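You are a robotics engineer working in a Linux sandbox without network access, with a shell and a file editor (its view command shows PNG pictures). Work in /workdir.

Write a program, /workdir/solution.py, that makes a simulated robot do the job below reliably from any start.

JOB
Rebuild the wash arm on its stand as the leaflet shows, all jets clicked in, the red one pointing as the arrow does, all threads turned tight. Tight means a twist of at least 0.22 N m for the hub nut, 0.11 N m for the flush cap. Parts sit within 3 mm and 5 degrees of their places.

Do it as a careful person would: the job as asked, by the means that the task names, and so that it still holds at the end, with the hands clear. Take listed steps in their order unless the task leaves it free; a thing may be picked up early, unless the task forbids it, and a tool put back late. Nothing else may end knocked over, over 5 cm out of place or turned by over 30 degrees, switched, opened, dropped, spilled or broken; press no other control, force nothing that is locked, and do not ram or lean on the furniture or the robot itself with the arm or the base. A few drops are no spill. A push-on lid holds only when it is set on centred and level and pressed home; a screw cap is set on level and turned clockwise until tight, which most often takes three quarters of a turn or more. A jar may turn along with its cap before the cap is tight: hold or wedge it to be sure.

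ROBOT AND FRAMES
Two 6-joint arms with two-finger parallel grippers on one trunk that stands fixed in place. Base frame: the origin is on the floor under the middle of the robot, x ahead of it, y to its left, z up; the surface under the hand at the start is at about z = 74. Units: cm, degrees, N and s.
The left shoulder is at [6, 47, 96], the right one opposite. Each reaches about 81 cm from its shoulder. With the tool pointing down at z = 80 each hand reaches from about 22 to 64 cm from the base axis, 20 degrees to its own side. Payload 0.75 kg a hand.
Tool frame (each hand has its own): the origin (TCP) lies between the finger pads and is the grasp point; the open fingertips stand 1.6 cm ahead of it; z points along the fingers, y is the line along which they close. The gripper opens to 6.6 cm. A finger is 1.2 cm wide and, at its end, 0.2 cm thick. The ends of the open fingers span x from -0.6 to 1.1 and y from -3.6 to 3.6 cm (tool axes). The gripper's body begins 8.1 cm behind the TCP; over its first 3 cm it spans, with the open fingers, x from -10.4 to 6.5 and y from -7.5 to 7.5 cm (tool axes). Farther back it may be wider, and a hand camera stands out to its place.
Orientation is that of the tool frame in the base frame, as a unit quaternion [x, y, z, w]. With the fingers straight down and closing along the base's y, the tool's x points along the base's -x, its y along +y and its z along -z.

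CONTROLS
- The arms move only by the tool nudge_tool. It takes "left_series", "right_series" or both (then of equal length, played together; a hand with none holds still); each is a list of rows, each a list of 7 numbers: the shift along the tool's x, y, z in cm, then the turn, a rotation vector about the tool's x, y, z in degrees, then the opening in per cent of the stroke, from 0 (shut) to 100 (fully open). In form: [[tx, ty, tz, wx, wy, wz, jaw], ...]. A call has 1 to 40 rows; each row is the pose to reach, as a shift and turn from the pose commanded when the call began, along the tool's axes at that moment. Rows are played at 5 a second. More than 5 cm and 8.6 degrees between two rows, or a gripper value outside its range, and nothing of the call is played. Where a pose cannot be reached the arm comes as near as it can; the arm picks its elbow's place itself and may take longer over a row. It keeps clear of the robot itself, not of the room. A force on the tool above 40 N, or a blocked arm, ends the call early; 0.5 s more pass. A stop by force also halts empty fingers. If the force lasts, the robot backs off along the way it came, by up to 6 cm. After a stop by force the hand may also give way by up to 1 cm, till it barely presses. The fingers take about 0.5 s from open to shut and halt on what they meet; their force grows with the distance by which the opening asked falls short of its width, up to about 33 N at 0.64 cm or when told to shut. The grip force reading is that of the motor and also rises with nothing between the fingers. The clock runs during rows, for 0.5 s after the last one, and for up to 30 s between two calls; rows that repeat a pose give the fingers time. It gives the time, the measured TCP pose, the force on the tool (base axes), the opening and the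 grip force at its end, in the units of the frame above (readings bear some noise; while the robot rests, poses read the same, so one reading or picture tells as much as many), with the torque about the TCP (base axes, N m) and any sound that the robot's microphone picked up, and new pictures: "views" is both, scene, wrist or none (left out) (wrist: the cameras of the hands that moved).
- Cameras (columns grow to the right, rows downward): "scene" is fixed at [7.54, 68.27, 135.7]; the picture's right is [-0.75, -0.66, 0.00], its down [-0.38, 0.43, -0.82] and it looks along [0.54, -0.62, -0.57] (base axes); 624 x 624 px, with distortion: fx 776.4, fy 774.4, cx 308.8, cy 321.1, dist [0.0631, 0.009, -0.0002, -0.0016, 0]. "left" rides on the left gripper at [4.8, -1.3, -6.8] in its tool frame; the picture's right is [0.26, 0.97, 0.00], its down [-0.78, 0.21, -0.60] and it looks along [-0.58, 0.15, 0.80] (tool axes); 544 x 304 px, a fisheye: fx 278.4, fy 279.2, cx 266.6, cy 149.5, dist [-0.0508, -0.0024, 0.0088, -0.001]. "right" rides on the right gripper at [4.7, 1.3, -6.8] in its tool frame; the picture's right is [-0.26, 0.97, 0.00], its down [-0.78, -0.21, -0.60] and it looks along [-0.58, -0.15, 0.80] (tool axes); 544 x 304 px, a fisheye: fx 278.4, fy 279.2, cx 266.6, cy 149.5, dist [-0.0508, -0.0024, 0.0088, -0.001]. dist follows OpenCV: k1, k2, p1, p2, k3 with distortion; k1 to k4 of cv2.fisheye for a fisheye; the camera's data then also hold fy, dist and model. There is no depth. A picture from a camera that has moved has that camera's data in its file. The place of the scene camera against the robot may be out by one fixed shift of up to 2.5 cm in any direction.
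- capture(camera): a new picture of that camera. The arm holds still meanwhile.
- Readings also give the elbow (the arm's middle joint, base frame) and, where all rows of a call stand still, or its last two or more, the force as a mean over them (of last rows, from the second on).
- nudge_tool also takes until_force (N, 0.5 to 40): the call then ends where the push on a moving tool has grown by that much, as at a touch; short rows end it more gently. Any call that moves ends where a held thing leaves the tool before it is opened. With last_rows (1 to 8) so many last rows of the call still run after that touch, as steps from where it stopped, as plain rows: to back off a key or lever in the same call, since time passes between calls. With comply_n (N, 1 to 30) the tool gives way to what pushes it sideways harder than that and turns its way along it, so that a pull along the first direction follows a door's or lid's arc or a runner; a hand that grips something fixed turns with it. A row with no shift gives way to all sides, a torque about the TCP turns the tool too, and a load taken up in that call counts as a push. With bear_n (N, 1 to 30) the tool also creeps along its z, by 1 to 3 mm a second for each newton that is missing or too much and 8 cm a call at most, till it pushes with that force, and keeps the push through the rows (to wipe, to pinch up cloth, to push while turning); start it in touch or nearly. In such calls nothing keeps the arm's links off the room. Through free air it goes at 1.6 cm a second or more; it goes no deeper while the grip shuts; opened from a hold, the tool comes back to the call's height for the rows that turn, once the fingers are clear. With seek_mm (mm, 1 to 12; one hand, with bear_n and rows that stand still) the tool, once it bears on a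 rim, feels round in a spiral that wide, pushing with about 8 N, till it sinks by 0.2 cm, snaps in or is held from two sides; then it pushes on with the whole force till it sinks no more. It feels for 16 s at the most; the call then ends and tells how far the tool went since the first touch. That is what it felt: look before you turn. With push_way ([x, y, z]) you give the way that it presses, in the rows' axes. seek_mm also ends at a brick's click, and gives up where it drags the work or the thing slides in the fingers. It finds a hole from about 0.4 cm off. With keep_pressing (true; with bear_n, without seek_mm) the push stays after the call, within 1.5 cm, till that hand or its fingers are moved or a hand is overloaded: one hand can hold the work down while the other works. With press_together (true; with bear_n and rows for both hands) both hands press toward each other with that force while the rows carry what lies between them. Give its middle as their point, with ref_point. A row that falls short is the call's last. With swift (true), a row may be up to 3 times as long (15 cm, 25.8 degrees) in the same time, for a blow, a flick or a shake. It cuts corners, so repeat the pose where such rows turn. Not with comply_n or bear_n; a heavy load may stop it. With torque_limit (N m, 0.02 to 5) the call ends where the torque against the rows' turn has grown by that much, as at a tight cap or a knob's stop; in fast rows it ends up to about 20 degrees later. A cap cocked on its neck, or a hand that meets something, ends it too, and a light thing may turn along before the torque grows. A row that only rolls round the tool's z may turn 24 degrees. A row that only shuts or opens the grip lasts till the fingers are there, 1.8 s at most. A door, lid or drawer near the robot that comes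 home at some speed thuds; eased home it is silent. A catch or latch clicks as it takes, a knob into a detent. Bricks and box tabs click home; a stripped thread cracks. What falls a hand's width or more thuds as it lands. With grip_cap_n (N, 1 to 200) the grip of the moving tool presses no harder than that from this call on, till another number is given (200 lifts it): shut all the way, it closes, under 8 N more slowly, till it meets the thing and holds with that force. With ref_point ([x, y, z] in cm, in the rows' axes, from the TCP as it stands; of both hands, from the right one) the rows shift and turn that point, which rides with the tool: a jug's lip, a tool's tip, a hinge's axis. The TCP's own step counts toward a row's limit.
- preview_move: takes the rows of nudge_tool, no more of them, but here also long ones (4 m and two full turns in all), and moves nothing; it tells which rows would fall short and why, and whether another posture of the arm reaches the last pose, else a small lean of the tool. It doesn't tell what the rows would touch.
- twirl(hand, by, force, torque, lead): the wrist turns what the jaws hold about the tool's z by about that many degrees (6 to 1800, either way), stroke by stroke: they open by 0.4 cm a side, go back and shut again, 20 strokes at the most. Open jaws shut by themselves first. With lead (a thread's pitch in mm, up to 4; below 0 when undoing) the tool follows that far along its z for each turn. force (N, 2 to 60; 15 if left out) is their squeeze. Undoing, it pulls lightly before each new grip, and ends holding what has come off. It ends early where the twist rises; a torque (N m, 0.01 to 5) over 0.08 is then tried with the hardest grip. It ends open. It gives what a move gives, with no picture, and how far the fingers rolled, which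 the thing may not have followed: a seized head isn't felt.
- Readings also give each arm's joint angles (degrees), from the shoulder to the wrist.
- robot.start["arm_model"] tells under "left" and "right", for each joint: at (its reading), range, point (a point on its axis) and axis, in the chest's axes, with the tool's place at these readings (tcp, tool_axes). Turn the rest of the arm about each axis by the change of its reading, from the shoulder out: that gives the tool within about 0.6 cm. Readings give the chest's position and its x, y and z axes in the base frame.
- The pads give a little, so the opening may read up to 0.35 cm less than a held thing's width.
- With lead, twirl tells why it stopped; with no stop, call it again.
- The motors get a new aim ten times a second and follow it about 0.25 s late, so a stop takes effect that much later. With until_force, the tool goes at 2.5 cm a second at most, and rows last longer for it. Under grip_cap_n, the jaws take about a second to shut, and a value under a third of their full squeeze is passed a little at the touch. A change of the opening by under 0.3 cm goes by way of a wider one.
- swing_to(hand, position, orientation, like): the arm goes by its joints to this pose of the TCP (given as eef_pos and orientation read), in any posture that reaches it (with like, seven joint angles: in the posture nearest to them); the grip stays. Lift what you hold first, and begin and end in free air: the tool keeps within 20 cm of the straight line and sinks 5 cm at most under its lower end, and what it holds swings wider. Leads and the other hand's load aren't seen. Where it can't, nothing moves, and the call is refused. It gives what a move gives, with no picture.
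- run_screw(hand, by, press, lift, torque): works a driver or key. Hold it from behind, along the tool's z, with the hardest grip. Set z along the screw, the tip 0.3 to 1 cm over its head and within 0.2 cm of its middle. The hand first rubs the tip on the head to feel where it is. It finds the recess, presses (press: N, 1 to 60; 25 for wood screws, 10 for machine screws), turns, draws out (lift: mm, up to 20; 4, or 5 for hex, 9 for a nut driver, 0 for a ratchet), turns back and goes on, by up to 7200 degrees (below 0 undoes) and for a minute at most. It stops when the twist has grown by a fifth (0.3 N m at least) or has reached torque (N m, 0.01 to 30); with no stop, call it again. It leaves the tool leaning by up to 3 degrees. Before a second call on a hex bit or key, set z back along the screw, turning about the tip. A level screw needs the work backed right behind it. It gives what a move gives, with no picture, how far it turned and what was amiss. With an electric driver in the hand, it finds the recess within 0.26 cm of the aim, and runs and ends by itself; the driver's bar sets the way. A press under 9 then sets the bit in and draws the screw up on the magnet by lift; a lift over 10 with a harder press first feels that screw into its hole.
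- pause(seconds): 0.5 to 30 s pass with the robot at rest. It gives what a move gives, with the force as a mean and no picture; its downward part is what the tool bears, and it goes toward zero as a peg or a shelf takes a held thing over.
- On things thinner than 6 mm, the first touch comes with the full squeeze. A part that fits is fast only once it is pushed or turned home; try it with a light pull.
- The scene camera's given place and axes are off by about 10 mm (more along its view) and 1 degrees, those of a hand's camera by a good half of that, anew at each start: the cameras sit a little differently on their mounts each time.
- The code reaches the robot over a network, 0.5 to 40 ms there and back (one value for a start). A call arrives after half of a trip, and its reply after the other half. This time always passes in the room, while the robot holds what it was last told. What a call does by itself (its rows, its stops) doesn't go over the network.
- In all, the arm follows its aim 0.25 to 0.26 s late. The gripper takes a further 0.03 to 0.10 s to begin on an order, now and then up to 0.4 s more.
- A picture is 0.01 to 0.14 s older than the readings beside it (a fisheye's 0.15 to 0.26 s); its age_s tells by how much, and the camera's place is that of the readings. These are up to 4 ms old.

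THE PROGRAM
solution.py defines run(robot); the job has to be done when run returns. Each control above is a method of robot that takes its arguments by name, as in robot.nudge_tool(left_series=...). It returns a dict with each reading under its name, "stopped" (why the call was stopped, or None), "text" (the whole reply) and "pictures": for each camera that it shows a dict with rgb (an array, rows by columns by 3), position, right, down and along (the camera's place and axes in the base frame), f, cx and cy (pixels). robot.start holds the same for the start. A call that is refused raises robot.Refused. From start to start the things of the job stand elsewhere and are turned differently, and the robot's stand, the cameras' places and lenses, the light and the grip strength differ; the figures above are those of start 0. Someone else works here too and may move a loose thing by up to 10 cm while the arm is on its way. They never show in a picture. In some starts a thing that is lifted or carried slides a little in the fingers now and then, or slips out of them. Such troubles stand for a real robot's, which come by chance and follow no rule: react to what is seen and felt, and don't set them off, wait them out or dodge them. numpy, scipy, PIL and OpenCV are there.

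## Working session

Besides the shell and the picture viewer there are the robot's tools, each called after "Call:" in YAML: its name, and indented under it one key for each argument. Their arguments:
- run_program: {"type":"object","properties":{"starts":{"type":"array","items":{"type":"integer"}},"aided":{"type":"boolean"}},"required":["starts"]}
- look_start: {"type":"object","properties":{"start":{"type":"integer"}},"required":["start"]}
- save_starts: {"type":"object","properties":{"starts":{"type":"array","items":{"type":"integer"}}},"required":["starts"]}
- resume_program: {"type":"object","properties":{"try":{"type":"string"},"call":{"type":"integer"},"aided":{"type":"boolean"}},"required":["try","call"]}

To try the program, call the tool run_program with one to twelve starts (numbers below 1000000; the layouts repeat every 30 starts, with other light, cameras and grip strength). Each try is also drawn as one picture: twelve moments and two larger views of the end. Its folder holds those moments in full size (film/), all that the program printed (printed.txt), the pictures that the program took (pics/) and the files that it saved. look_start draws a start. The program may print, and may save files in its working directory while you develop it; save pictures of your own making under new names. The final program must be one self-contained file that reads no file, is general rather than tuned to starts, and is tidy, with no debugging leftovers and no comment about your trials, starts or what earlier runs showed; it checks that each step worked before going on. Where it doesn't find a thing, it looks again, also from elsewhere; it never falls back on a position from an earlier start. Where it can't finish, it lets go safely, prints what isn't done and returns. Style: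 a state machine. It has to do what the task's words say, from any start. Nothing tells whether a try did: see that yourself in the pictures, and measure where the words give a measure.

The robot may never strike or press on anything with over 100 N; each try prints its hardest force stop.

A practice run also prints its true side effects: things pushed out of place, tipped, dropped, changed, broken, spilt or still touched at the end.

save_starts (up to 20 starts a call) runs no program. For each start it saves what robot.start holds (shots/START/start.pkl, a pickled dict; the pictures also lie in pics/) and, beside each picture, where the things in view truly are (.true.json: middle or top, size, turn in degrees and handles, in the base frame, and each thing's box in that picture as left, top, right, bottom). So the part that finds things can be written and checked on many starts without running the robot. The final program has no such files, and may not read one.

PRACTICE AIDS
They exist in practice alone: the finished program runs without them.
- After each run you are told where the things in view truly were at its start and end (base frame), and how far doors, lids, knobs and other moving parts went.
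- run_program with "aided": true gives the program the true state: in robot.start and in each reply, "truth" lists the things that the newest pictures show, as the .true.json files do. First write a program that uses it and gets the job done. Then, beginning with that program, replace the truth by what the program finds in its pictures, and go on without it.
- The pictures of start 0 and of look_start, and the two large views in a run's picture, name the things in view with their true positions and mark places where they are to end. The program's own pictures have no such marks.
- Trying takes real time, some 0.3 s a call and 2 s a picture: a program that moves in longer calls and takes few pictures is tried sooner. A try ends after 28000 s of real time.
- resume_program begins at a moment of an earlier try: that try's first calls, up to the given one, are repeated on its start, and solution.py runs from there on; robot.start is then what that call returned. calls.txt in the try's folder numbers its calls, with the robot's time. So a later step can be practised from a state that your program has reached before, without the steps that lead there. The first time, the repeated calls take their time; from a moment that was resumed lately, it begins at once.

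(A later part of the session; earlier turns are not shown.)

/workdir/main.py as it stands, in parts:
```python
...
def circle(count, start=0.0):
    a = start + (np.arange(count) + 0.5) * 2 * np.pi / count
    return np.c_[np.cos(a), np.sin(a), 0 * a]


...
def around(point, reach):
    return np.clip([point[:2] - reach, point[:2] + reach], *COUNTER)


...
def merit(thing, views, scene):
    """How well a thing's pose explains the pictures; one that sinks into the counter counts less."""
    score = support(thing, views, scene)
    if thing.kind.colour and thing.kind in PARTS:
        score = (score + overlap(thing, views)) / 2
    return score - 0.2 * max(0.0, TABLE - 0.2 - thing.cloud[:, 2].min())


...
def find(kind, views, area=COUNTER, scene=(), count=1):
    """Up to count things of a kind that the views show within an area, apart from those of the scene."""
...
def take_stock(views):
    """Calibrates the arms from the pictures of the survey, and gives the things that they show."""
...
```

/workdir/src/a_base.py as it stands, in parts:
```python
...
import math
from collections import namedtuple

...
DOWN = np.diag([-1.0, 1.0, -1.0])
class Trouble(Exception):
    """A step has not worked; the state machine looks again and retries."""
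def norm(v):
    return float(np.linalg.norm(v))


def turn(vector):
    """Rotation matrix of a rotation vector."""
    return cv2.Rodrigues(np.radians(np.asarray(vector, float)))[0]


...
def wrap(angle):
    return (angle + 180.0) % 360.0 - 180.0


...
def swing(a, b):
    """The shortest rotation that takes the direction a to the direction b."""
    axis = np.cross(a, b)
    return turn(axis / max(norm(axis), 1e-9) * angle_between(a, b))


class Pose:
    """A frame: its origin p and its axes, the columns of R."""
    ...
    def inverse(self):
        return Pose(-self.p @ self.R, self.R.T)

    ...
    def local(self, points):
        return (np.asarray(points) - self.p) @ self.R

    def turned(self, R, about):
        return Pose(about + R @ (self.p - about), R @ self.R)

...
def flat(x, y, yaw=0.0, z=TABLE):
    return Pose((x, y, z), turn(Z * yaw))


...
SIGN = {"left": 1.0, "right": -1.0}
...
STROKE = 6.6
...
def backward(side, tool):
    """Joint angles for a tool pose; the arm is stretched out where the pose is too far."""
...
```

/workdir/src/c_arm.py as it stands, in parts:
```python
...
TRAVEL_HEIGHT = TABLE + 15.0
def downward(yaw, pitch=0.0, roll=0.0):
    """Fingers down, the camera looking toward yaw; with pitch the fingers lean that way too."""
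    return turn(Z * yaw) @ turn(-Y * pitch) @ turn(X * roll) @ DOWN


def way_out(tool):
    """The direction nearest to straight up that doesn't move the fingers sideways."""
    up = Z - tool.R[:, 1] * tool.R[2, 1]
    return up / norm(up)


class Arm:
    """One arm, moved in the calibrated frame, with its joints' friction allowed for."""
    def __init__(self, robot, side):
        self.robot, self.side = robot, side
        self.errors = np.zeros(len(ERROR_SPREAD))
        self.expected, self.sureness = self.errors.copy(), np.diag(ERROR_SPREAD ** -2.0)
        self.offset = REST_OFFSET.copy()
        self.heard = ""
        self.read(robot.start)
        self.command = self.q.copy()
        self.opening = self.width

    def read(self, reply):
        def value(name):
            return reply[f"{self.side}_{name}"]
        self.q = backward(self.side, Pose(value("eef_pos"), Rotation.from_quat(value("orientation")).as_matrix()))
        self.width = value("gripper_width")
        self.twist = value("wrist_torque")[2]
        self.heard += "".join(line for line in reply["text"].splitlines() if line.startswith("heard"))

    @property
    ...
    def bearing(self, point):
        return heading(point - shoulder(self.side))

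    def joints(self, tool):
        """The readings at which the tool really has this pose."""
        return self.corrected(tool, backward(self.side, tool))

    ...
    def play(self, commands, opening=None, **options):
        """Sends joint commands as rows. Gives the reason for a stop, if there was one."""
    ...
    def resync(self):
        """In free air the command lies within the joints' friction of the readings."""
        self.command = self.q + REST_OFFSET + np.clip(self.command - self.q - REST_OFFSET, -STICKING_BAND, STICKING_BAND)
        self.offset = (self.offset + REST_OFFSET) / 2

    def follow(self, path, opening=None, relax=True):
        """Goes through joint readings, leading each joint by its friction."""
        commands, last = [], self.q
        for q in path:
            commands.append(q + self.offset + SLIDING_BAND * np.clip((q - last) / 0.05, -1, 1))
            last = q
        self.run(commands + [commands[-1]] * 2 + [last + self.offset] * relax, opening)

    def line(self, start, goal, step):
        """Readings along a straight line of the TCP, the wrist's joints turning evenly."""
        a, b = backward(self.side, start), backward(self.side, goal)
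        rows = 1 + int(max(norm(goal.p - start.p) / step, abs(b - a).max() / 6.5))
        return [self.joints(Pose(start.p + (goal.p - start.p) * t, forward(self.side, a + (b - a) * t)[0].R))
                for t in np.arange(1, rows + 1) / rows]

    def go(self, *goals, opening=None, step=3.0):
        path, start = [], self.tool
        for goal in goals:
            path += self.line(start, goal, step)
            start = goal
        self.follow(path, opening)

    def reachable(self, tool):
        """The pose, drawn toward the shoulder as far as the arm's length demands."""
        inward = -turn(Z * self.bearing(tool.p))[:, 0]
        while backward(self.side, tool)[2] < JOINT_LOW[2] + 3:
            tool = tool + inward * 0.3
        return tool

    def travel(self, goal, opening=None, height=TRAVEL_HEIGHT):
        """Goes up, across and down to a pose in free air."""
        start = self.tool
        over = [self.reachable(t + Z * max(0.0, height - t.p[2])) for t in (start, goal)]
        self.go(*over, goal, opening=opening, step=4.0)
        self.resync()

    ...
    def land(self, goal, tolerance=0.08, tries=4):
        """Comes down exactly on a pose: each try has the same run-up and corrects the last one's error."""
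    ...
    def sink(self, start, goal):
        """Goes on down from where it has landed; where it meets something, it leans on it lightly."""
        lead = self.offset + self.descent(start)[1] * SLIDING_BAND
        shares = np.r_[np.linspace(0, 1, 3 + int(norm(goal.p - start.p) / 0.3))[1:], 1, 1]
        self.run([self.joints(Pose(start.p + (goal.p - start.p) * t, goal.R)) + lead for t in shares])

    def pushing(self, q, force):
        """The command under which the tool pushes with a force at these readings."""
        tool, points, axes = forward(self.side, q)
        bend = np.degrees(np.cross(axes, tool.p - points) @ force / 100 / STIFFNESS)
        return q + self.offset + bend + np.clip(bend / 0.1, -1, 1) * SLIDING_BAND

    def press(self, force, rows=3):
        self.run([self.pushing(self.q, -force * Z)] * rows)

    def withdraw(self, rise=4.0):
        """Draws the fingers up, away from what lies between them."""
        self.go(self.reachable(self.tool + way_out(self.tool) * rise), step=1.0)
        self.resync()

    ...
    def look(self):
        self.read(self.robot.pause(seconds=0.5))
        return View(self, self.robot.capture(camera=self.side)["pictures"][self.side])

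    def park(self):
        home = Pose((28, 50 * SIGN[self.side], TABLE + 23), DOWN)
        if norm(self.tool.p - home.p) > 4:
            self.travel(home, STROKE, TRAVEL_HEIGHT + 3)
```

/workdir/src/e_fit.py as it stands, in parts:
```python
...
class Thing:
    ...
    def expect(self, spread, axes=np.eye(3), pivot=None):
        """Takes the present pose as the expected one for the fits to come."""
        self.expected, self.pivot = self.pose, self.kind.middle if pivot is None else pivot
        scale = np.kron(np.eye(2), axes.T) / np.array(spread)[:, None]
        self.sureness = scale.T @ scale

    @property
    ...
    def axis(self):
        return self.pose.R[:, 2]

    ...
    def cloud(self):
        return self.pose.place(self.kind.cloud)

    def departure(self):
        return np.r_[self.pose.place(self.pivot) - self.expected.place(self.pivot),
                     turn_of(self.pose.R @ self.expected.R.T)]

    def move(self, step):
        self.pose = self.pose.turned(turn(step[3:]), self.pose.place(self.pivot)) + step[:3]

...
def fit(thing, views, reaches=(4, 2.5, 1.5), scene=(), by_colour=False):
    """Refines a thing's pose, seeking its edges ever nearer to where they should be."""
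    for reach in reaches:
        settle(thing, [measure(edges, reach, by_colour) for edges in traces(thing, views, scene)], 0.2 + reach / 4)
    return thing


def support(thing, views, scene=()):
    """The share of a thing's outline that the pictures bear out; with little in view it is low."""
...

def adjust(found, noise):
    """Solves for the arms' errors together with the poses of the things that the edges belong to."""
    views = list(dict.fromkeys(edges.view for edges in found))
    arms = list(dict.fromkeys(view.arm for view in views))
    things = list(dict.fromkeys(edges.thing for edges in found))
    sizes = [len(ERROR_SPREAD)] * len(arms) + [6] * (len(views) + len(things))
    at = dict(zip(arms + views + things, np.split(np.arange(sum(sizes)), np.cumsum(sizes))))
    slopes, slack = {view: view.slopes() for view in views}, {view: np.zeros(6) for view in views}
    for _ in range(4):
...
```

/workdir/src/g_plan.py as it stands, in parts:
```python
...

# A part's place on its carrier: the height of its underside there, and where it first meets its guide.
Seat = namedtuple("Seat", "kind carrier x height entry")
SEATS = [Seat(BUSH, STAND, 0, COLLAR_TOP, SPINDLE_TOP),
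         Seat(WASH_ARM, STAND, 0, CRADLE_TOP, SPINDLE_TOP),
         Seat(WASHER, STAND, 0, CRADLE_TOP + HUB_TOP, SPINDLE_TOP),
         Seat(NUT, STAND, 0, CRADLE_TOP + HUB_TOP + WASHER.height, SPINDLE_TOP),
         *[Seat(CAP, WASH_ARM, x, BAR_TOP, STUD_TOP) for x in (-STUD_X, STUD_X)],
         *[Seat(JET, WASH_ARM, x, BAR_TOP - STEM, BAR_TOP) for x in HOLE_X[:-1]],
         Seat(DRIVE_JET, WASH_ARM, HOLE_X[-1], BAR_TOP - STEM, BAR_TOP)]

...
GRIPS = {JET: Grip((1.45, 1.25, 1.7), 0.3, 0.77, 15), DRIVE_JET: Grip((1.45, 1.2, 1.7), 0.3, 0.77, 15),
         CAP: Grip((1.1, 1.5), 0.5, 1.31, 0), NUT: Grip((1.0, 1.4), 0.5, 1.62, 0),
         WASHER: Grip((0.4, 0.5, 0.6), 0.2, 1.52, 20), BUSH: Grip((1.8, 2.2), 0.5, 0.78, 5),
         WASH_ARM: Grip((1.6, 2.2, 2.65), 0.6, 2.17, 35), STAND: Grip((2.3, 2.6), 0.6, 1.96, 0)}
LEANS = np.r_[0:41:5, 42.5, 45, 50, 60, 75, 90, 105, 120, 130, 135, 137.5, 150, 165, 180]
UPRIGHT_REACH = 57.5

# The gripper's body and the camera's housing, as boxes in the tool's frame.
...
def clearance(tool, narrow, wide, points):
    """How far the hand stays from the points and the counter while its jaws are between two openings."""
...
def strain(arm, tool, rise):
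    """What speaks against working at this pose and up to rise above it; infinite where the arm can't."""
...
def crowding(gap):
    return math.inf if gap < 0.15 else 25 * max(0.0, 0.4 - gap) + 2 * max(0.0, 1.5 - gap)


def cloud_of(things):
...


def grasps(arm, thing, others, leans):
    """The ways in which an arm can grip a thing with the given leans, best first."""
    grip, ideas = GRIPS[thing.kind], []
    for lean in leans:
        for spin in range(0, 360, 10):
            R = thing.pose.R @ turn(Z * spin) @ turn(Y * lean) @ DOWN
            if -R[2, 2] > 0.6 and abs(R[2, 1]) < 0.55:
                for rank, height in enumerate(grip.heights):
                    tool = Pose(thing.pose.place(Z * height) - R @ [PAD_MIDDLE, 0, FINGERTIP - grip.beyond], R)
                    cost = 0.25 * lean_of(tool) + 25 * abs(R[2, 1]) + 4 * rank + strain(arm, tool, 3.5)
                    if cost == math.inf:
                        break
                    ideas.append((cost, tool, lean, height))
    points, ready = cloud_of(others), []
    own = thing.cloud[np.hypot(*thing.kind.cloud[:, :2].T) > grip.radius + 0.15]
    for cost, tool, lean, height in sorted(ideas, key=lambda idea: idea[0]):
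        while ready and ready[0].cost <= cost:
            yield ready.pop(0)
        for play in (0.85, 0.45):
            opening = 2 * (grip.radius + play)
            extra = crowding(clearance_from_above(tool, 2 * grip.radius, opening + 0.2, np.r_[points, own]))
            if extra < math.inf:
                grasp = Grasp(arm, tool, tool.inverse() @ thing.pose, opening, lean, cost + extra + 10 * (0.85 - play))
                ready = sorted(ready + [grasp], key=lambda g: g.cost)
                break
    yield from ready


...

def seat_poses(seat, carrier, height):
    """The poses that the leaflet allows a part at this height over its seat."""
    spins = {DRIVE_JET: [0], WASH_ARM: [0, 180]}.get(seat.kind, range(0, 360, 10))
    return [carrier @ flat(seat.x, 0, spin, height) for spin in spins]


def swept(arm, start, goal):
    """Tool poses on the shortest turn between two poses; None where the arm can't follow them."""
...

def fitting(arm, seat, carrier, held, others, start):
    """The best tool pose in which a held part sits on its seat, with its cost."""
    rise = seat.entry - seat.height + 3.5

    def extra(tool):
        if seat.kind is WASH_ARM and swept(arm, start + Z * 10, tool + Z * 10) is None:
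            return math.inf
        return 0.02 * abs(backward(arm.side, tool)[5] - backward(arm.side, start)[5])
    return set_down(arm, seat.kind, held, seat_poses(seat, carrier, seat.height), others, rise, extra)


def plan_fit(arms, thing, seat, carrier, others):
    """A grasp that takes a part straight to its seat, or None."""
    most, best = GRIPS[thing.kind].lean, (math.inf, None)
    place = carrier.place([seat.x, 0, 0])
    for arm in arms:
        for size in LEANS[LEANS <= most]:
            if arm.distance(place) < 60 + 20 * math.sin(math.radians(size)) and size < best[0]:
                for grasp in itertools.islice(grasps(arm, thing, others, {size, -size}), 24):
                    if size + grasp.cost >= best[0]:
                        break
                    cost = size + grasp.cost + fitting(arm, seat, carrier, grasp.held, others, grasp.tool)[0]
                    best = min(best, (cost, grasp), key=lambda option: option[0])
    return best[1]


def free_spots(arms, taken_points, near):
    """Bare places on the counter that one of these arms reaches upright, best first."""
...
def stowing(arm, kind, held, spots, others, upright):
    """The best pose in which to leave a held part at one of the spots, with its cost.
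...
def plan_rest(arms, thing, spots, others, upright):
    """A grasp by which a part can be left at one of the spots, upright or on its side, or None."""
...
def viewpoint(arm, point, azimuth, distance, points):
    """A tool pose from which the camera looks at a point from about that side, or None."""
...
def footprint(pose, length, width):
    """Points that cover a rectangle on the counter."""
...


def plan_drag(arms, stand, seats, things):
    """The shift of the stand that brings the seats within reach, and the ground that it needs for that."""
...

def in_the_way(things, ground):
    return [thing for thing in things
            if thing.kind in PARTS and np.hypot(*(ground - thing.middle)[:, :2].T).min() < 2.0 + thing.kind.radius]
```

View /workdir/start0/pics/000_scene.png

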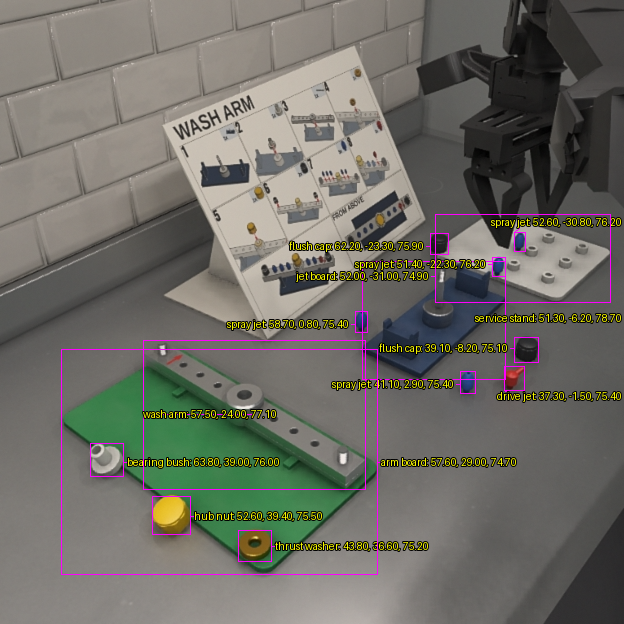

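```bash
cd /workdir && python3 - <<'EOF'
import re
def sub(f,a,b,n=1):
    s=open(f).read(); assert s.count(a)>=1,(f,a); open(f,'w').write(s.replace(a,b) if n==0 else s.replace(a,b,n))
g='src/g_plan.py'
sub(g,'''# A part's place on its carrier: the height of its underside there, and where it first meets its guide.
Seat = namedtuple("Seat", "kind carrier x height entry")
''','''# A part's place in the stand's frame: the height of its underside there, and where it first meets its guide.
Seat = namedtuple("Seat", "kind carrier x height entry")
DECK = CRADLE_TOP + BAR_TOP
''')
sub(g,'''         *[Seat(CAP, WASH_ARM, x, BAR_TOP, STUD_TOP) for x in (-STUD_X, STUD_X)],
         *[Seat(JET, WASH_ARM, x, BAR_TOP - STEM, BAR_TOP) for x in HOLE_X[:-1]],
         Seat(DRIVE_JET, WASH_ARM, HOLE_X[-1], BAR_TOP - STEM, BAR_TOP)]''','''         *[Seat(CAP, WASH_ARM, x, DECK, CRADLE_TOP + STUD_TOP) for x in (-STUD_X, STUD_X)],
         *[Seat(JET, WASH_ARM, x, DECK - STEM, DECK) for x in HOLE_X[:-1]],
         Seat(DRIVE_JET, WASH_ARM, HOLE_X[-1], DECK - STEM, DECK)]''')
sub(g,'''    own = thing.cloud[np.hypot(*thing.kind.cloud[:, :2].T) > grip.radius + 0.15]
''','''    beyond = np.hypot(*thing.kind.cloud[:, :2].T) - grip.radius
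    own = thing.cloud[(beyond > 0.15) | (beyond < -1.3)]
''')
s=open(g).read()
s=s.replace('def seat_poses(seat, carrier, height):','def seat_poses(seat, stand):').replace('"""The poses that the leaflet allows a part at this height over its seat."""','"""The poses that the leaflet allows a part on its seat."""')
s=s.replace('[carrier @ flat(seat.x, 0, spin, height) for spin in spins]','[stand @ flat(seat.x, 0, spin, seat.height) for spin in spins]')
s=s.replace('def fitting(arm, seat, carrier, held, others, start):','def fitting(arm, seat, stand, held, others, start):').replace('seat_poses(seat, carrier, seat.height)','seat_poses(seat, stand)')
s=s.replace('def plan_fit(arms, thing, seat, carrier, others):','def plan_fit(arms, thing, seat, stand, others):').replace('place = carrier.place(','place = stand.place(').replace('fitting(arm, seat, carrier,','fitting(arm, seat, stand,')
s=s.replace('''        return 0.02 * abs(backward(arm.side, tool)[5] - backward(arm.side, start)[5])
''','''        roll = backward(arm.side, tool)[5]
        return 0.1 * abs(roll + ROLL_RANGE) if seat.kind in THREADS else 0.02 * abs(roll - backward(arm.side, start)[5])
''')
s=s.replace('''UPRIGHT_REACH = 57.5
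''','''UPRIGHT_REACH, ROLL_RANGE = 57.5, 150.0

# A thread's pitch, and the twist to which it is tightened: the job's figure, plus friction and a margin.
Thread = namedtuple("Thread", "pitch twist")
THREADS = {NUT: Thread(0.15, 0.42), CAP: Thread(0.15, 0.26)}
''')
s=s.replace('''def in_the_way(''','''def plan_haul(arms, stand, grip_on, shift, others):
    """A grasp by which the stand can be drawn along the shift, or as much of it as can be; or None."""
    points = cloud_of([thing for thing in others if abs(stand.pose.local(thing.middle)[1]) > 2])
    for share in (1.0, 0.7, 0.4):
        best = (math.inf, None)
        for arm, size in itertools.product(arms, LEANS[LEANS <= 45]):
            for grasp in itertools.islice(grasps(arm, grip_on, others, {size, -size}), 6):
                if grasp.cost < best[0]:
                    path = [grasp.tool + shift * t for t in np.linspace(0, share, 6)[1:]]
                    cost = grasp.cost + max(strain(arm, tool, 3.5) + crowding(clearance(tool, 0, STROKE, points) - 0.5)
                                            for tool in path)
                    best = min(best, (cost, grasp), key=lambda option: option[0])
        if best[1]:
            return best[1], shift * share
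    return None, shift


def in_the_way(''')
open(g,'w').write(s)
sub('src/a_base.py','from collections import namedtuple','from collections import Counter, namedtuple')
e='src/e_fit.py'
sub(e,'''        scale = np.kron(np.eye(2), axes.T) / np.array(spread)[:, None]
        self.sureness = scale.T @ scale
''','''        self.steps = np.kron(np.eye(2), axes.T) * np.array(spread)[:, None]
        self.sureness = np.linalg.inv(self.steps.T @ self.steps)
''')
sub(e,'''def adjust(found, noise):''','''def refit(thing, views, scene):
    """Fits a thing from its expected pose and from poses round that; keeps the best fit and gives its support."""
    fits = []
    for step in np.r_[np.zeros((1, 6)), 1.5 * thing.steps, -1.5 * thing.steps]:
        if not step.any() or norm(step[:3]) + norm(step[3:]) * thing.kind.high[0] / 40 > 0.17:
            thing.pose = thing.expected
            thing.move(step)
            score = support(fit(thing, views, (6, 3.5, 2, 1.5), scene), views, scene)
            fits.append((score - 0.005 * thing.departure() @ thing.sureness @ thing.departure(), score, thing.pose))
    _, score, thing.pose = max(fits, key=lambda result: result[0])
    return score


def adjust(found, noise):''')
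EOF
cat > src/h_job.py <<'EOF'


# ---------------------------------------------------------------- the job

# Poses of the left hand's survey, mirrored for the right: x, y, z, yaw, pitch, roll and the opening.
# The last two, with the fingers half shut, serve the calibration.
SURVEY = [(43, 10, 97, -145, -10, -5, STROKE), (50, 22, 92, -90, -15, 0, STROKE), (56, 29, 94, -65, -10, -5, STROKE),
          (54, 23, 93, -60, -5, 0, STROKE), (30, 3, 94, -15, -15, 0, STROKE), (30, 32, 94, -15, -10, -5, STROKE),
          (56, 37, 94, 25, 0, 0, STROKE), (57, 39, 95, 55, -10, 0, STROKE), (53, 35, 94, 70, -15, 0, STROKE),
          (46, 32, 94, 135, -15, -5, STROKE), (44, 24, 88, 10, 12, 15, 2.5), (42, 18, 86, -50, 10, -15, 2.5)]
HOVER, PECK = 0.35, 0.6
MOST_SETBACKS = 7


class Job:
    """The state machine: each state is a method that gives the next state."""

    def __init__(self, robot):
        self.robot, self.arms = robot, [Arm(robot, side) for side in SIGN]
        self.things, self.doubted, self.fitted = [], set(), {}
        self.setbacks, self.moves = Counter(), Counter()
        self.arm, self.seat, self.ground = self.arms[0], SEATS[0], None
        self.part = self.grasp = self.held = self.purpose = None
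        self.shift = self.spots = self.upright = self.spin = None

    def run(self):
        state = self.survey
        while state:
            state = self.step(state)

    def step(self, state):
        try:
            return state()
        except (Trouble, self.robot.Refused) as trouble:
            print(f"{self.seat.kind.name}, {state.__name__}: {trouble}")
            self.setbacks[self.seat] += 1
            if state == self.give_up:
                return None
            return self.recover if self.setbacks[self.seat] <= MOST_SETBACKS else self.give_up

    # ---- what is known

    def known(self, kind):
        return [thing for thing in self.things if thing.kind is kind]

    def loose(self, *kinds):
        return [thing for thing in self.things if thing.kind in kinds and thing not in self.fitted.values()]

    def others(self, *things):
        return [thing for thing in self.things if thing not in things]

    @property
    def stand(self):
        return self.known(STAND)[0]

    def place(self, height=0.0):
        """The point at this height over the stand's foot on the axis of the present seat."""
        return self.stand.pose.place([self.seat.x, 0, height])

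    def move_stand(self, pose):
        """Takes the stand, with all that is fitted on it, to be at this pose."""
        motion = pose @ self.stand.pose.inverse()
        for thing in (self.stand, *self.fitted.values()):
            thing.pose = motion @ thing.pose

    def seat_part(self):
        """Notes that the part sits on its seat. The stand's frame follows the wash arm's."""
        spin = (self.stand.pose.inverse() @ self.part.pose).yaw
        if self.part.kind is WASH_ARM and abs(spin) > 90:
            self.stand.pose = self.stand.pose @ flat(0, 0, 180, 0)
        self.part.pose = self.stand.pose @ flat(self.seat.x, 0, 0, self.seat.height)
        self.fitted[self.seat] = self.part

    # ---- looking

    def use(self, arm):
        """Makes room for an arm."""
        self.arm = arm
        for other in self.arms:
            if other is not arm:
                other.park()

    def tour(self, poses):
        views = []
        for arm in self.arms:
            self.use(arm)
            arm.travel(arm.reachable(arm.tool + Z * max(0.0, 93 - arm.tool.p[2])))
            s = SIGN[arm.side]
            for x, y, z, yaw, pitch, roll, opening in poses:
                arm.go(Pose((x, y * s, z), downward(yaw * s, pitch, roll * s)), opening=opening, step=4.0)
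                arm.resync()
                views.append(arm.look())
        return views

    def inspect(self, point, distance, sides=(-45, 45)):
        """Pictures of a place from several sides, by the nearer hand."""
        self.use(min(self.arms, key=lambda arm: arm.distance(point) - 8 * (arm is self.arm)))
        arm, views = self.arm, []
        for side in sides:
            tool = viewpoint(arm, point, arm.bearing(point) + side, distance, cloud_of(self.things))
            if tool:
                arm.travel(tool, STROKE)
                views.append(arm.look())
        return views

    def see_stand(self, views, slack):
        """Refits the stand, which may be off by slack, by the thing that carries the present seat."""
        carrier = self.known(self.seat.carrier)[0]
        self.move_stand(flat(*self.stand.pose.p[:2], self.stand.pose.yaw))
        before = carrier.pose
        carrier.expect((slack, slack, 0.1, 0.3, 0.3, 4 * slack), pivot=before.local(self.place(DECK)))
        score = refit(carrier, views, self.things)
        motion, carrier.pose = carrier.pose @ before.inverse(), before
        if score < 0.35:
            self.doubted.add(self.stand)
            raise Trouble("the stand isn't where it was")
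        self.move_stand(motion @ self.stand.pose)

    def see_part(self, view):
        """Refits the loose part."""
        part, before = self.part, self.part.pose
        tilt = 0.5 if before.tilt < 1 else 3.0
        part.expect((0.2, 0.2, 0.06, tilt, tilt, 1.0 if part.kind is WASH_ARM else 5.0))
        refit(part, [view], self.things)
        if merit(part, [view], self.things) < 0.4:
            part.pose = before
            raise Trouble(f"the {part.kind.name} isn't where it was")

    def see_held(self, view):
        """Refits the part between the fingers, where it may have slid."""
        part = self.part
        part.pose = view.tool @ self.held
        spread = (0.2, 0.03, 0.12, 1.0, 4.0, 3.0 if part.kind in (DRIVE_JET, WASH_ARM) else 1.0)
        part.expect(spread, view.tool.R, self.held.local([PAD_MIDDLE, 0, FINGERTIP - 0.5]))
        if refit(part, [view], ()) < 0.25:
            raise Trouble(f"the {part.kind.name} doesn't show between the fingers")
        self.held = view.tool.inverse() @ part.pose

    # ---- handling

    def grip(self):
        """Shuts the fingers on the part and checks that they have it."""
        self.arm.grip(0.0)
        if abs(self.arm.width + 0.1 - 2 * GRIPS[self.part.kind].radius) > 0.4:
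            raise Trouble(f"the fingers have shut to {self.arm.width} cm on the {self.part.kind.name}")

    def release(self, play=0.5):
        self.arm.grip(2 * (GRIPS[self.part.kind].radius + play))
        self.held = None

    def reach_for(self, see):
        """Brings the open fingers round the thing to be gripped, looking on the way."""
        arm, part, grasp = self.arm, self.part, self.grasp

        def over(rise):
            tool = part.pose @ grasp.held.inverse()
            return tool + way_out(tool) * rise
        tips = grasp.tool.place([PAD_MIDDLE, 0, FINGERTIP])[2]
        rise = min(2.5, part.cloud[:, 2].max() - tips + 0.4)
        arm.travel(arm.reachable(over(rise + 4.5)), grasp.opening)
        see(arm.look())
        arm.go(arm.reachable(over(rise + 1.5)))
        for _ in range(3):
            arm.land(over(rise))
            see(arm.look())
            if norm((over(rise).p - arm.tool.p)[:2]) < 0.14:
                break
        arm.sink(over(rise), over(0))

    def carry(self, goal):
        """Takes the held part up, across and down to a tool pose; the wash arm is kept level."""
        arm = self.arm
        if self.part.kind is not WASH_ARM:
            return arm.travel(arm.reachable(goal))
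        path = swept(arm, *[tool + Z * (TRAVEL_HEIGHT + 1 - tool.p[2]) for tool in (arm.tool, goal)])
        if path is None:
            raise Trouble("the wash arm can't be kept level on its way")
        arm.go(*path, arm.reachable(goal), step=2.0)
        arm.resync()

    def tool_at(self, height, aside=0 * Z):
        """The tool's pose that has the held part at this height over the present seat."""
        return self.stand.pose @ flat(self.seat.x, 0, self.spin, height) @ self.held.inverse() + aside

    def height(self):
        return self.stand.pose.local(self.arm.tool.place(self.held.p))[2]

    # ---- states: finding things and deciding

    def survey(self):
        self.things = take_stock(self.tour(SURVEY))
        return self.choose

    def search(self):
        """Looks over the whole counter anew for all that isn't fitted."""
        views = self.tour(SURVEY[:-2])
        if not self.fitted:
            self.things = []
        elif self.stand in self.doubted:
            self.refind_stand(views, COUNTER)
        self.things, self.doubted = self.others(*self.loose(WASH_ARM, *PARTS)), set()
        for kind, count in INVENTORY.items():
            if len(self.known(kind)) < count:
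                self.things += find(kind, views, COUNTER, self.things, count - len(self.known(kind)))
        if not (self.known(STAND) and self.loose(self.seat.kind)):
            raise Trouble(f"the stand or the {self.seat.kind.name} is nowhere to be seen")
        return self.choose

    def refind_stand(self, views, area):
        found = find(STAND, views, area, self.others(self.stand, *self.fitted.values()))
        if found:
            pose = found[0].pose
            self.move_stand(pose @ flat(0, 0, 180 * (abs(wrap(pose.yaw - self.stand.pose.yaw)) > 90), 0))
            self.doubted.discard(self.stand)
        return found

    def look_again(self):
        """Looks for a thing in doubt from nearby, then from farther off."""
        thing = self.stand if self.stand in self.doubted else self.part
        for distance, reach, sides in ((17, 4, (-45, 45)), (26, 15, (-70, 0, 70)))[thing is self.stand:]:
            views, area = self.inspect(thing.middle, distance, sides), around(thing.middle, reach)
            if thing is self.stand:
                if self.refind_stand(views, area):
                    return self.choose
            elif views:
                for found in find(thing.kind, views, area, self.others(thing)):
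                    moved, thing.pose = norm(found.middle - thing.middle), found.pose
                    if distance < 20 or moved < 1:
                        self.doubted.discard(thing)
                    return self.choose
        return self.search

    def choose(self):
        """Takes up the next step of the leaflet."""
        seats = [seat for seat in SEATS if seat not in self.fitted]
        if not seats:
            return self.review
        self.seat = seats[0]
        if not (self.known(STAND) and self.loose(self.seat.kind)):
            return self.search
        if self.stand in self.doubted:
            return self.look_again
        self.shift, self.ground = plan_drag(self.arms, self.stand, seats, self.loose(WASH_ARM, *BOARDS, *PARTS))
        reach = UPRIGHT_REACH + 1.5 + 12 * math.sin(math.radians(GRIPS[self.seat.kind].lean))
        if (min(arm.distance(self.place()) for arm in self.arms) < reach
                and (self.fitted or self.moves[STAND] > 1 or norm(self.shift) < 3)):
            self.shift, self.ground = 0 * Z, footprint(self.stand.pose, 16, 1.6)
        blocking = in_the_way(self.loose(*PARTS), self.ground) if self.shift.any() or self.seat.kind is WASH_ARM else []
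        if blocking:
            self.part = max(blocking, key=lambda thing: thing.axis[2])
            return self.look_again if self.unsure() else self.plan_clearing
        if self.shift.any():
            return self.drag
        self.part = min(self.loose(self.seat.kind), key=self.effort)
        return self.look_again if self.unsure() else self.plan_fitting

    def effort(self, part):
        """Parts that stand upright within reach of the seat's arm are taken first."""
        arm = min(self.arms, key=lambda arm: arm.distance(self.place()))
        return 0.3 * part.pose.tilt + max(arm.distance(part.middle), 50) + 20 * self.setbacks[part] - 60 * (part is self.part)

    def unsure(self):
        return self.part in self.doubted

    def plan_fitting(self):
        self.grasp = plan_fit(self.arms, self.part, self.seat, self.stand.pose, self.others(self.part))
        if self.grasp is None:
            return self.plan_clearing
        self.purpose = self.insert
        return self.pick

    def plan_clearing(self):
        """Plans to set the part down at a free spot from which it can be fitted, upright if that can be."""
        part, others = self.part, self.others(self.part)
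        self.moves[part] += 1
        if self.moves[part] > 6 or part.kind is WASH_ARM:
            raise Trouble(f"there is no way to fit the {part.kind.name} from where it is")
        seat = next(seat for seat in SEATS if seat.kind is part.kind and seat not in self.fitted)
        place = self.stand.pose.place([seat.x, 0, 0]) + self.shift
        fitter = min(self.arms, key=lambda arm: arm.distance(place))
        taken_points = np.r_[cloud_of(others), self.ground]
        for self.upright, arms in itertools.product((True, False), ([fitter], self.arms)):
            self.spots = free_spots(arms, taken_points, (place + part.middle) / 2)
            self.grasp = plan_rest(self.arms, part, self.spots, others, self.upright)
            if self.grasp:
                self.purpose = self.put_down
                return self.pick
        raise Trouble(f"the {part.kind.name} can't be gripped where it is")

    # ---- states: moving things

    def drag(self):
        """Draws the stand over the counter, by its collar or by the wash arm's hub."""
        self.moves[STAND] += 1
        self.part = self.fitted.get(SEATS[1], self.stand)
        self.grasp, shift = plan_haul(self.arms, self.stand, self.part, self.shift, self.others(self.part))
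        if self.grasp is None or self.moves[STAND] > 8:
            raise Trouble("the stand can't be brought within reach")
        arm = self.grasp.arm
        self.use(arm)
        self.reach_for(lambda view: self.see_stand([view], 0.3))
        self.grip()
        start, held, force = arm.tool, arm.tool.inverse() @ self.stand.pose, 4.0
        way, length = shift / norm(shift), norm(shift)
        for _ in range(int(length) + 8):
            gone = (arm.tool.p - start.p) @ way
            if gone > length - 0.7:
                break
            aim = start + way * min(length, gone + 2.0)
            pull = (aim.p - arm.tool.p) * [1, 1, 0]
            arm.run([arm.pushing(arm.joints(aim), pull / norm(pull) * force)] * 3)
            force = min(14.0, max(2.0, force + 0.6 * ((aim.p - arm.tool.p) @ way - 0.4)))
            self.move_stand(flat(*arm.tool.place(held.p)[:2], self.stand.pose.yaw))
        arm.relax()
        self.release(0.85)
        arm.withdraw(8.0)
        self.doubted.add(self.stand)
        return self.choose

    def pick(self):
        arm, part = self.grasp.arm, self.part
        self.use(arm)
        self.reach_for(self.see_part)
        self.grip()
        held = arm.tool.inverse() @ part.pose
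        point = held.place(Z * GRIPS[part.kind].heights[0])
        self.held = held.turned(swing(held.R[:, 2], held.R[:, 2] * [1, 0, 1] / norm(held.R[::2, 2])), point) + -point * Y
        arm.go(arm.reachable(arm.tool + Z * 3.5), step=0.7)
        arm.resync()
        self.see_held(arm.look())
        return self.purpose

    def put_down(self):
        arm, part = self.arm, self.part
        pose = stowing(arm, part.kind, self.held, self.spots, self.others(part), self.upright)[1]
        if pose is None:
            raise Trouble(f"there is no place for the {part.kind.name}")
        self.carry(pose @ self.held.inverse() + Z * 3)
        self.see_held(arm.look())
        if self.upright:
            pose = flat(*pose.p[:2], pose.yaw)
        goal = pose @ self.held.inverse()
        arm.land(goal + Z * 0.4, 0.15, 2)
        arm.sink(goal + Z * 0.4, goal + Z * -0.25)
        arm.relax()
        part.pose = pose
        self.release()
        arm.withdraw(5.0)
        if not self.upright:
            self.doubted.add(part)
        return self.choose

    # ---- states: fitting a part

    def insert(self):
        """Brings the held part over its seat, lines it up by sight and tries whether it enters."""
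        arm, seat = self.arm, self.seat
        tool = fitting(arm, seat, self.stand.pose, self.held, self.others(self.part), arm.tool)[1]
        if tool is None:
            raise Trouble(f"the {seat.kind.name} can't be fitted as it is held")
        self.spin = (self.stand.pose.inverse() @ tool @ self.held).yaw
        self.carry(self.tool_at(seat.entry + 4.0))
        self.sight(0.6)
        arm.go(arm.reachable(self.tool_at(seat.entry + 2.0)))
        for aside in np.r_[[0 * Z] * 2, circle(4) * 0.1]:
            for _ in range(4):
                arm.land(self.tool_at(seat.entry + HOVER, aside), 0.05)
                self.sight(0.15)
                if norm((self.tool_at(seat.entry + HOVER, aside).place(self.held.p) - arm.tool.place(self.held.p))[:2]) < 0.07:
                    break
            arm.sink(self.tool_at(seat.entry + HOVER, aside), self.tool_at(seat.entry - PECK, aside))
            if self.height() < seat.entry - PECK / 2:
                return self.screw if seat.kind in THREADS else self.click if seat.kind in (JET, DRIVE_JET) else self.lower
            arm.go(arm.reachable(self.tool_at(seat.entry + 1.5)), step=0.7)
            arm.resync()
        raise Trouble(f"the {seat.kind.name} doesn't go on")

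    def sight(self, slack):
        view = self.arm.look()
        self.see_held(view)
        self.see_stand([view], slack)

    def lower(self):
        """Slides the bush, the wash arm or the washer down the spindle, and rocks it where it catches."""
        arm, seat = self.arm, self.seat
        for rock in (0, 0, 2, -2, 4, -4):
            start = self.tool_at(self.height())
            goal = self.tool_at(seat.height - 0.3)
            arm.sink(start, goal.turned(turn(Z * rock), self.place()))
            if self.height() < seat.height + 0.25:
                arm.relax()
                self.release()
                return self.check
        raise Trouble(f"the {seat.kind.name} sticks on the spindle")

    def click(self):
        """Presses the jet till it snaps in, and lets go while still pressing."""
        arm = self.arm
        for force in (5, 8, 11, 14, 18):
            arm.press(force)
            if arm.snapped:
                arm.press(3)
                self.release(0.4)
                return self.check
        raise Trouble(f"the {self.seat.kind.name} doesn't click in")

    def screw(self):
        """Turns the nut or the cap down, stroke by stroke, and tightens it."""
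        arm, seat, thread = self.arm, self.seat, THREADS[self.seat.kind]
        arm.sink(self.tool_at(self.height()), self.tool_at(seat.height))
        height, grip = self.height(), GRIPS[seat.kind]
        arm.relax()

        def round_by(angle, lead):
            """Readings along a turn about the seat's axis, clockwise from above."""
            start = flat(*self.place()[:2], arm.tool.yaw, self.place(height)[2]) @ Pose((0, 0, 0), turn(Z * 180) @ DOWN)
            start = start @ Pose((-PAD_MIDDLE, 0, grip.beyond - FINGERTIP - grip.heights[0]))
            return [arm.joints(start.turned(turn(-Z * a), self.place()) + -Z * lead * a / 360)
                    for a in np.linspace(0, angle, 2 + int(abs(angle) / 7.9))[1:]]
        for _ in range(14):
            before = arm.q[5]
            stopped = arm.play([arm.pushing(q, -1.5 * Z) for q in round_by(ROLL_RANGE - before, thread.pitch)],
                               torque_limit=0.12)
            height = max(seat.height, height - thread.pitch * (arm.q[5] - before) / 360)
            while stopped and arm.twist < thread.twist and arm.q[5] < ROLL_RANGE + 10:
                arm.run([arm.command + np.eye(6)[5] * 3.0])
            tight = arm.twist >= thread.twist
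            arm.relax()
            if tight:
                self.release()
                return self.check
            arm.grip(2 * (grip.radius + 0.7))
            arm.follow(round_by(-ROLL_RANGE - arm.q[5], 0.0))
            self.grip()
        raise Trouble(f"the {seat.kind.name} doesn't get tight")

    def offsets(self, part, seat, views):
        """How far a part is off its seat: aside, in height and in angle; and how well it shows there."""
        pose = part.pose
        part.expect((0.1, 0.1, 0.4, 1.0, 1.0, 1.0 if part.kind is WASH_ARM else 6.0))
        score = refit(part, views, self.things)
        off, part.pose = self.stand.pose.inverse() @ part.pose, pose
        return norm(off.p[:2] - [seat.x, 0]), off.p[2] - seat.height, off.tilt, off.yaw, score

    def check(self):
        """Draws the hand back and looks whether the part sits."""
        arm, part = self.arm, self.part
        arm.withdraw(5.0)
        self.seat_part()
        view = arm.look()
        self.see_stand([view], 0.4)
        aside, above, tilt, yaw, score = self.offsets(part, self.seat, [view])
        if aside > 0.3 or above > 0.3 or score < 0.3:
            del self.fitted[self.seat]
            raise Trouble(f"the {part.kind.name} doesn't sit")
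        return self.choose

    # ---- states: ending and setbacks

    def review(self):
        return self.finish

    def finish(self):
        for arm in self.arms:
            arm.park()

    def recover(self):
        """Gets the hand clear. A part that is still held is tried again; one that isn't is looked for."""
        arm = self.arm
        arm.relax()
        if self.held is not None and arm.width > 0.8:
            arm.go(arm.reachable(arm.tool + Z * max(0.0, TRAVEL_HEIGHT - arm.tool.p[2])), step=0.7)
            arm.resync()
            return self.purpose
        self.held = None
        arm.grip(min(STROKE, max(arm.opening, arm.width + 1.0)))
        arm.withdraw(5.0)
        if self.part in self.loose(WASH_ARM, *PARTS):
            self.doubted.add(self.part)
        return self.choose if self.things else self.survey

    def give_up(self):
        print("Not done:", ", ".join(seat.kind.name for seat in SEATS if seat not in self.fitted))
        return self.finish


def run(robot):
    Job(robot).run()
EOF
python3 - <<'EOF'
def sub(f,a,b,n=1):
    s=open(f).read(); assert s.count(a)>=1,(f,a); open(f,'w').write(s.replace(a,b,n))
c='/workdir/src/c_arm.py'
sub(c,'''        self.heard = ""
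''','''        self.snapped = False
''')
sub(c,'''        self.heard += "".join(line for line in reply["text"].splitlines() if line.startswith("heard"))
''','''        heard = "".join(line for line in reply["text"].splitlines() if line.startswith("heard"))
        if "snap" in heard or "pop" in heard:
            self.snapped = heard.rfind("snap") > heard.rfind("pop")
''')
sub(c,'''    def withdraw(self''','''    def relax(self):
        """Takes off any push."""
        self.run([self.q + self.offset] * 2)

    def withdraw(self''')
h='/workdir/src/h_job.py'
sub(h,'''        self.use(arm)
        self.reach_for(self.see_part)
''','''        self.use(arm)
        arm.snapped = False
        self.reach_for(self.see_part)
''')
sub(h,'''        self.things = take_stock(self.tour(SURVEY))
''','''        self.things = take_stock(self.tour(SURVEY))
        self.doubted = {thing for thing in self.loose(*PARTS) if thing.pose.tilt > 1}
''')
EOF
grep -h -i "heard" runs/01[45]*/*.txt | sort | uniq -c | head; grep -n "heard" -r runs/015*/out.txt | head -5; ls runs/015*
```

```text
      1 r  at [38.51 -1.36 81.75] off [-0.01 -0.3   0.65  0.02 -0.7   0.14] F [-0.5, -1.7, -1.5] [0.29, -0.13, -0.06] w 1.48 23.6 602.7 ['heard: pop']
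      1 r push 3 at [38.48 -1.37 81.82] off [-0.03  0.69  0.81 -0.04 -0.07 -0.04] F [-3.4, -4.4, 0.9] [-0.1, 0.01, -0.01] w 1.47 23.8 592.0 ['heard: snap']
1:r  at [38.51 -1.36 81.75] off [-0.01 -0.3   0.65  0.02 -0.7   0.14] F [-0.5, -1.7, -1.5] [0.29, -0.13, -0.06] w 1.48 23.6 602.7 ['heard: pop']
calls.txt
film
film.png
log.pkl
out.txt
pics
printed.txt
solution.py
```

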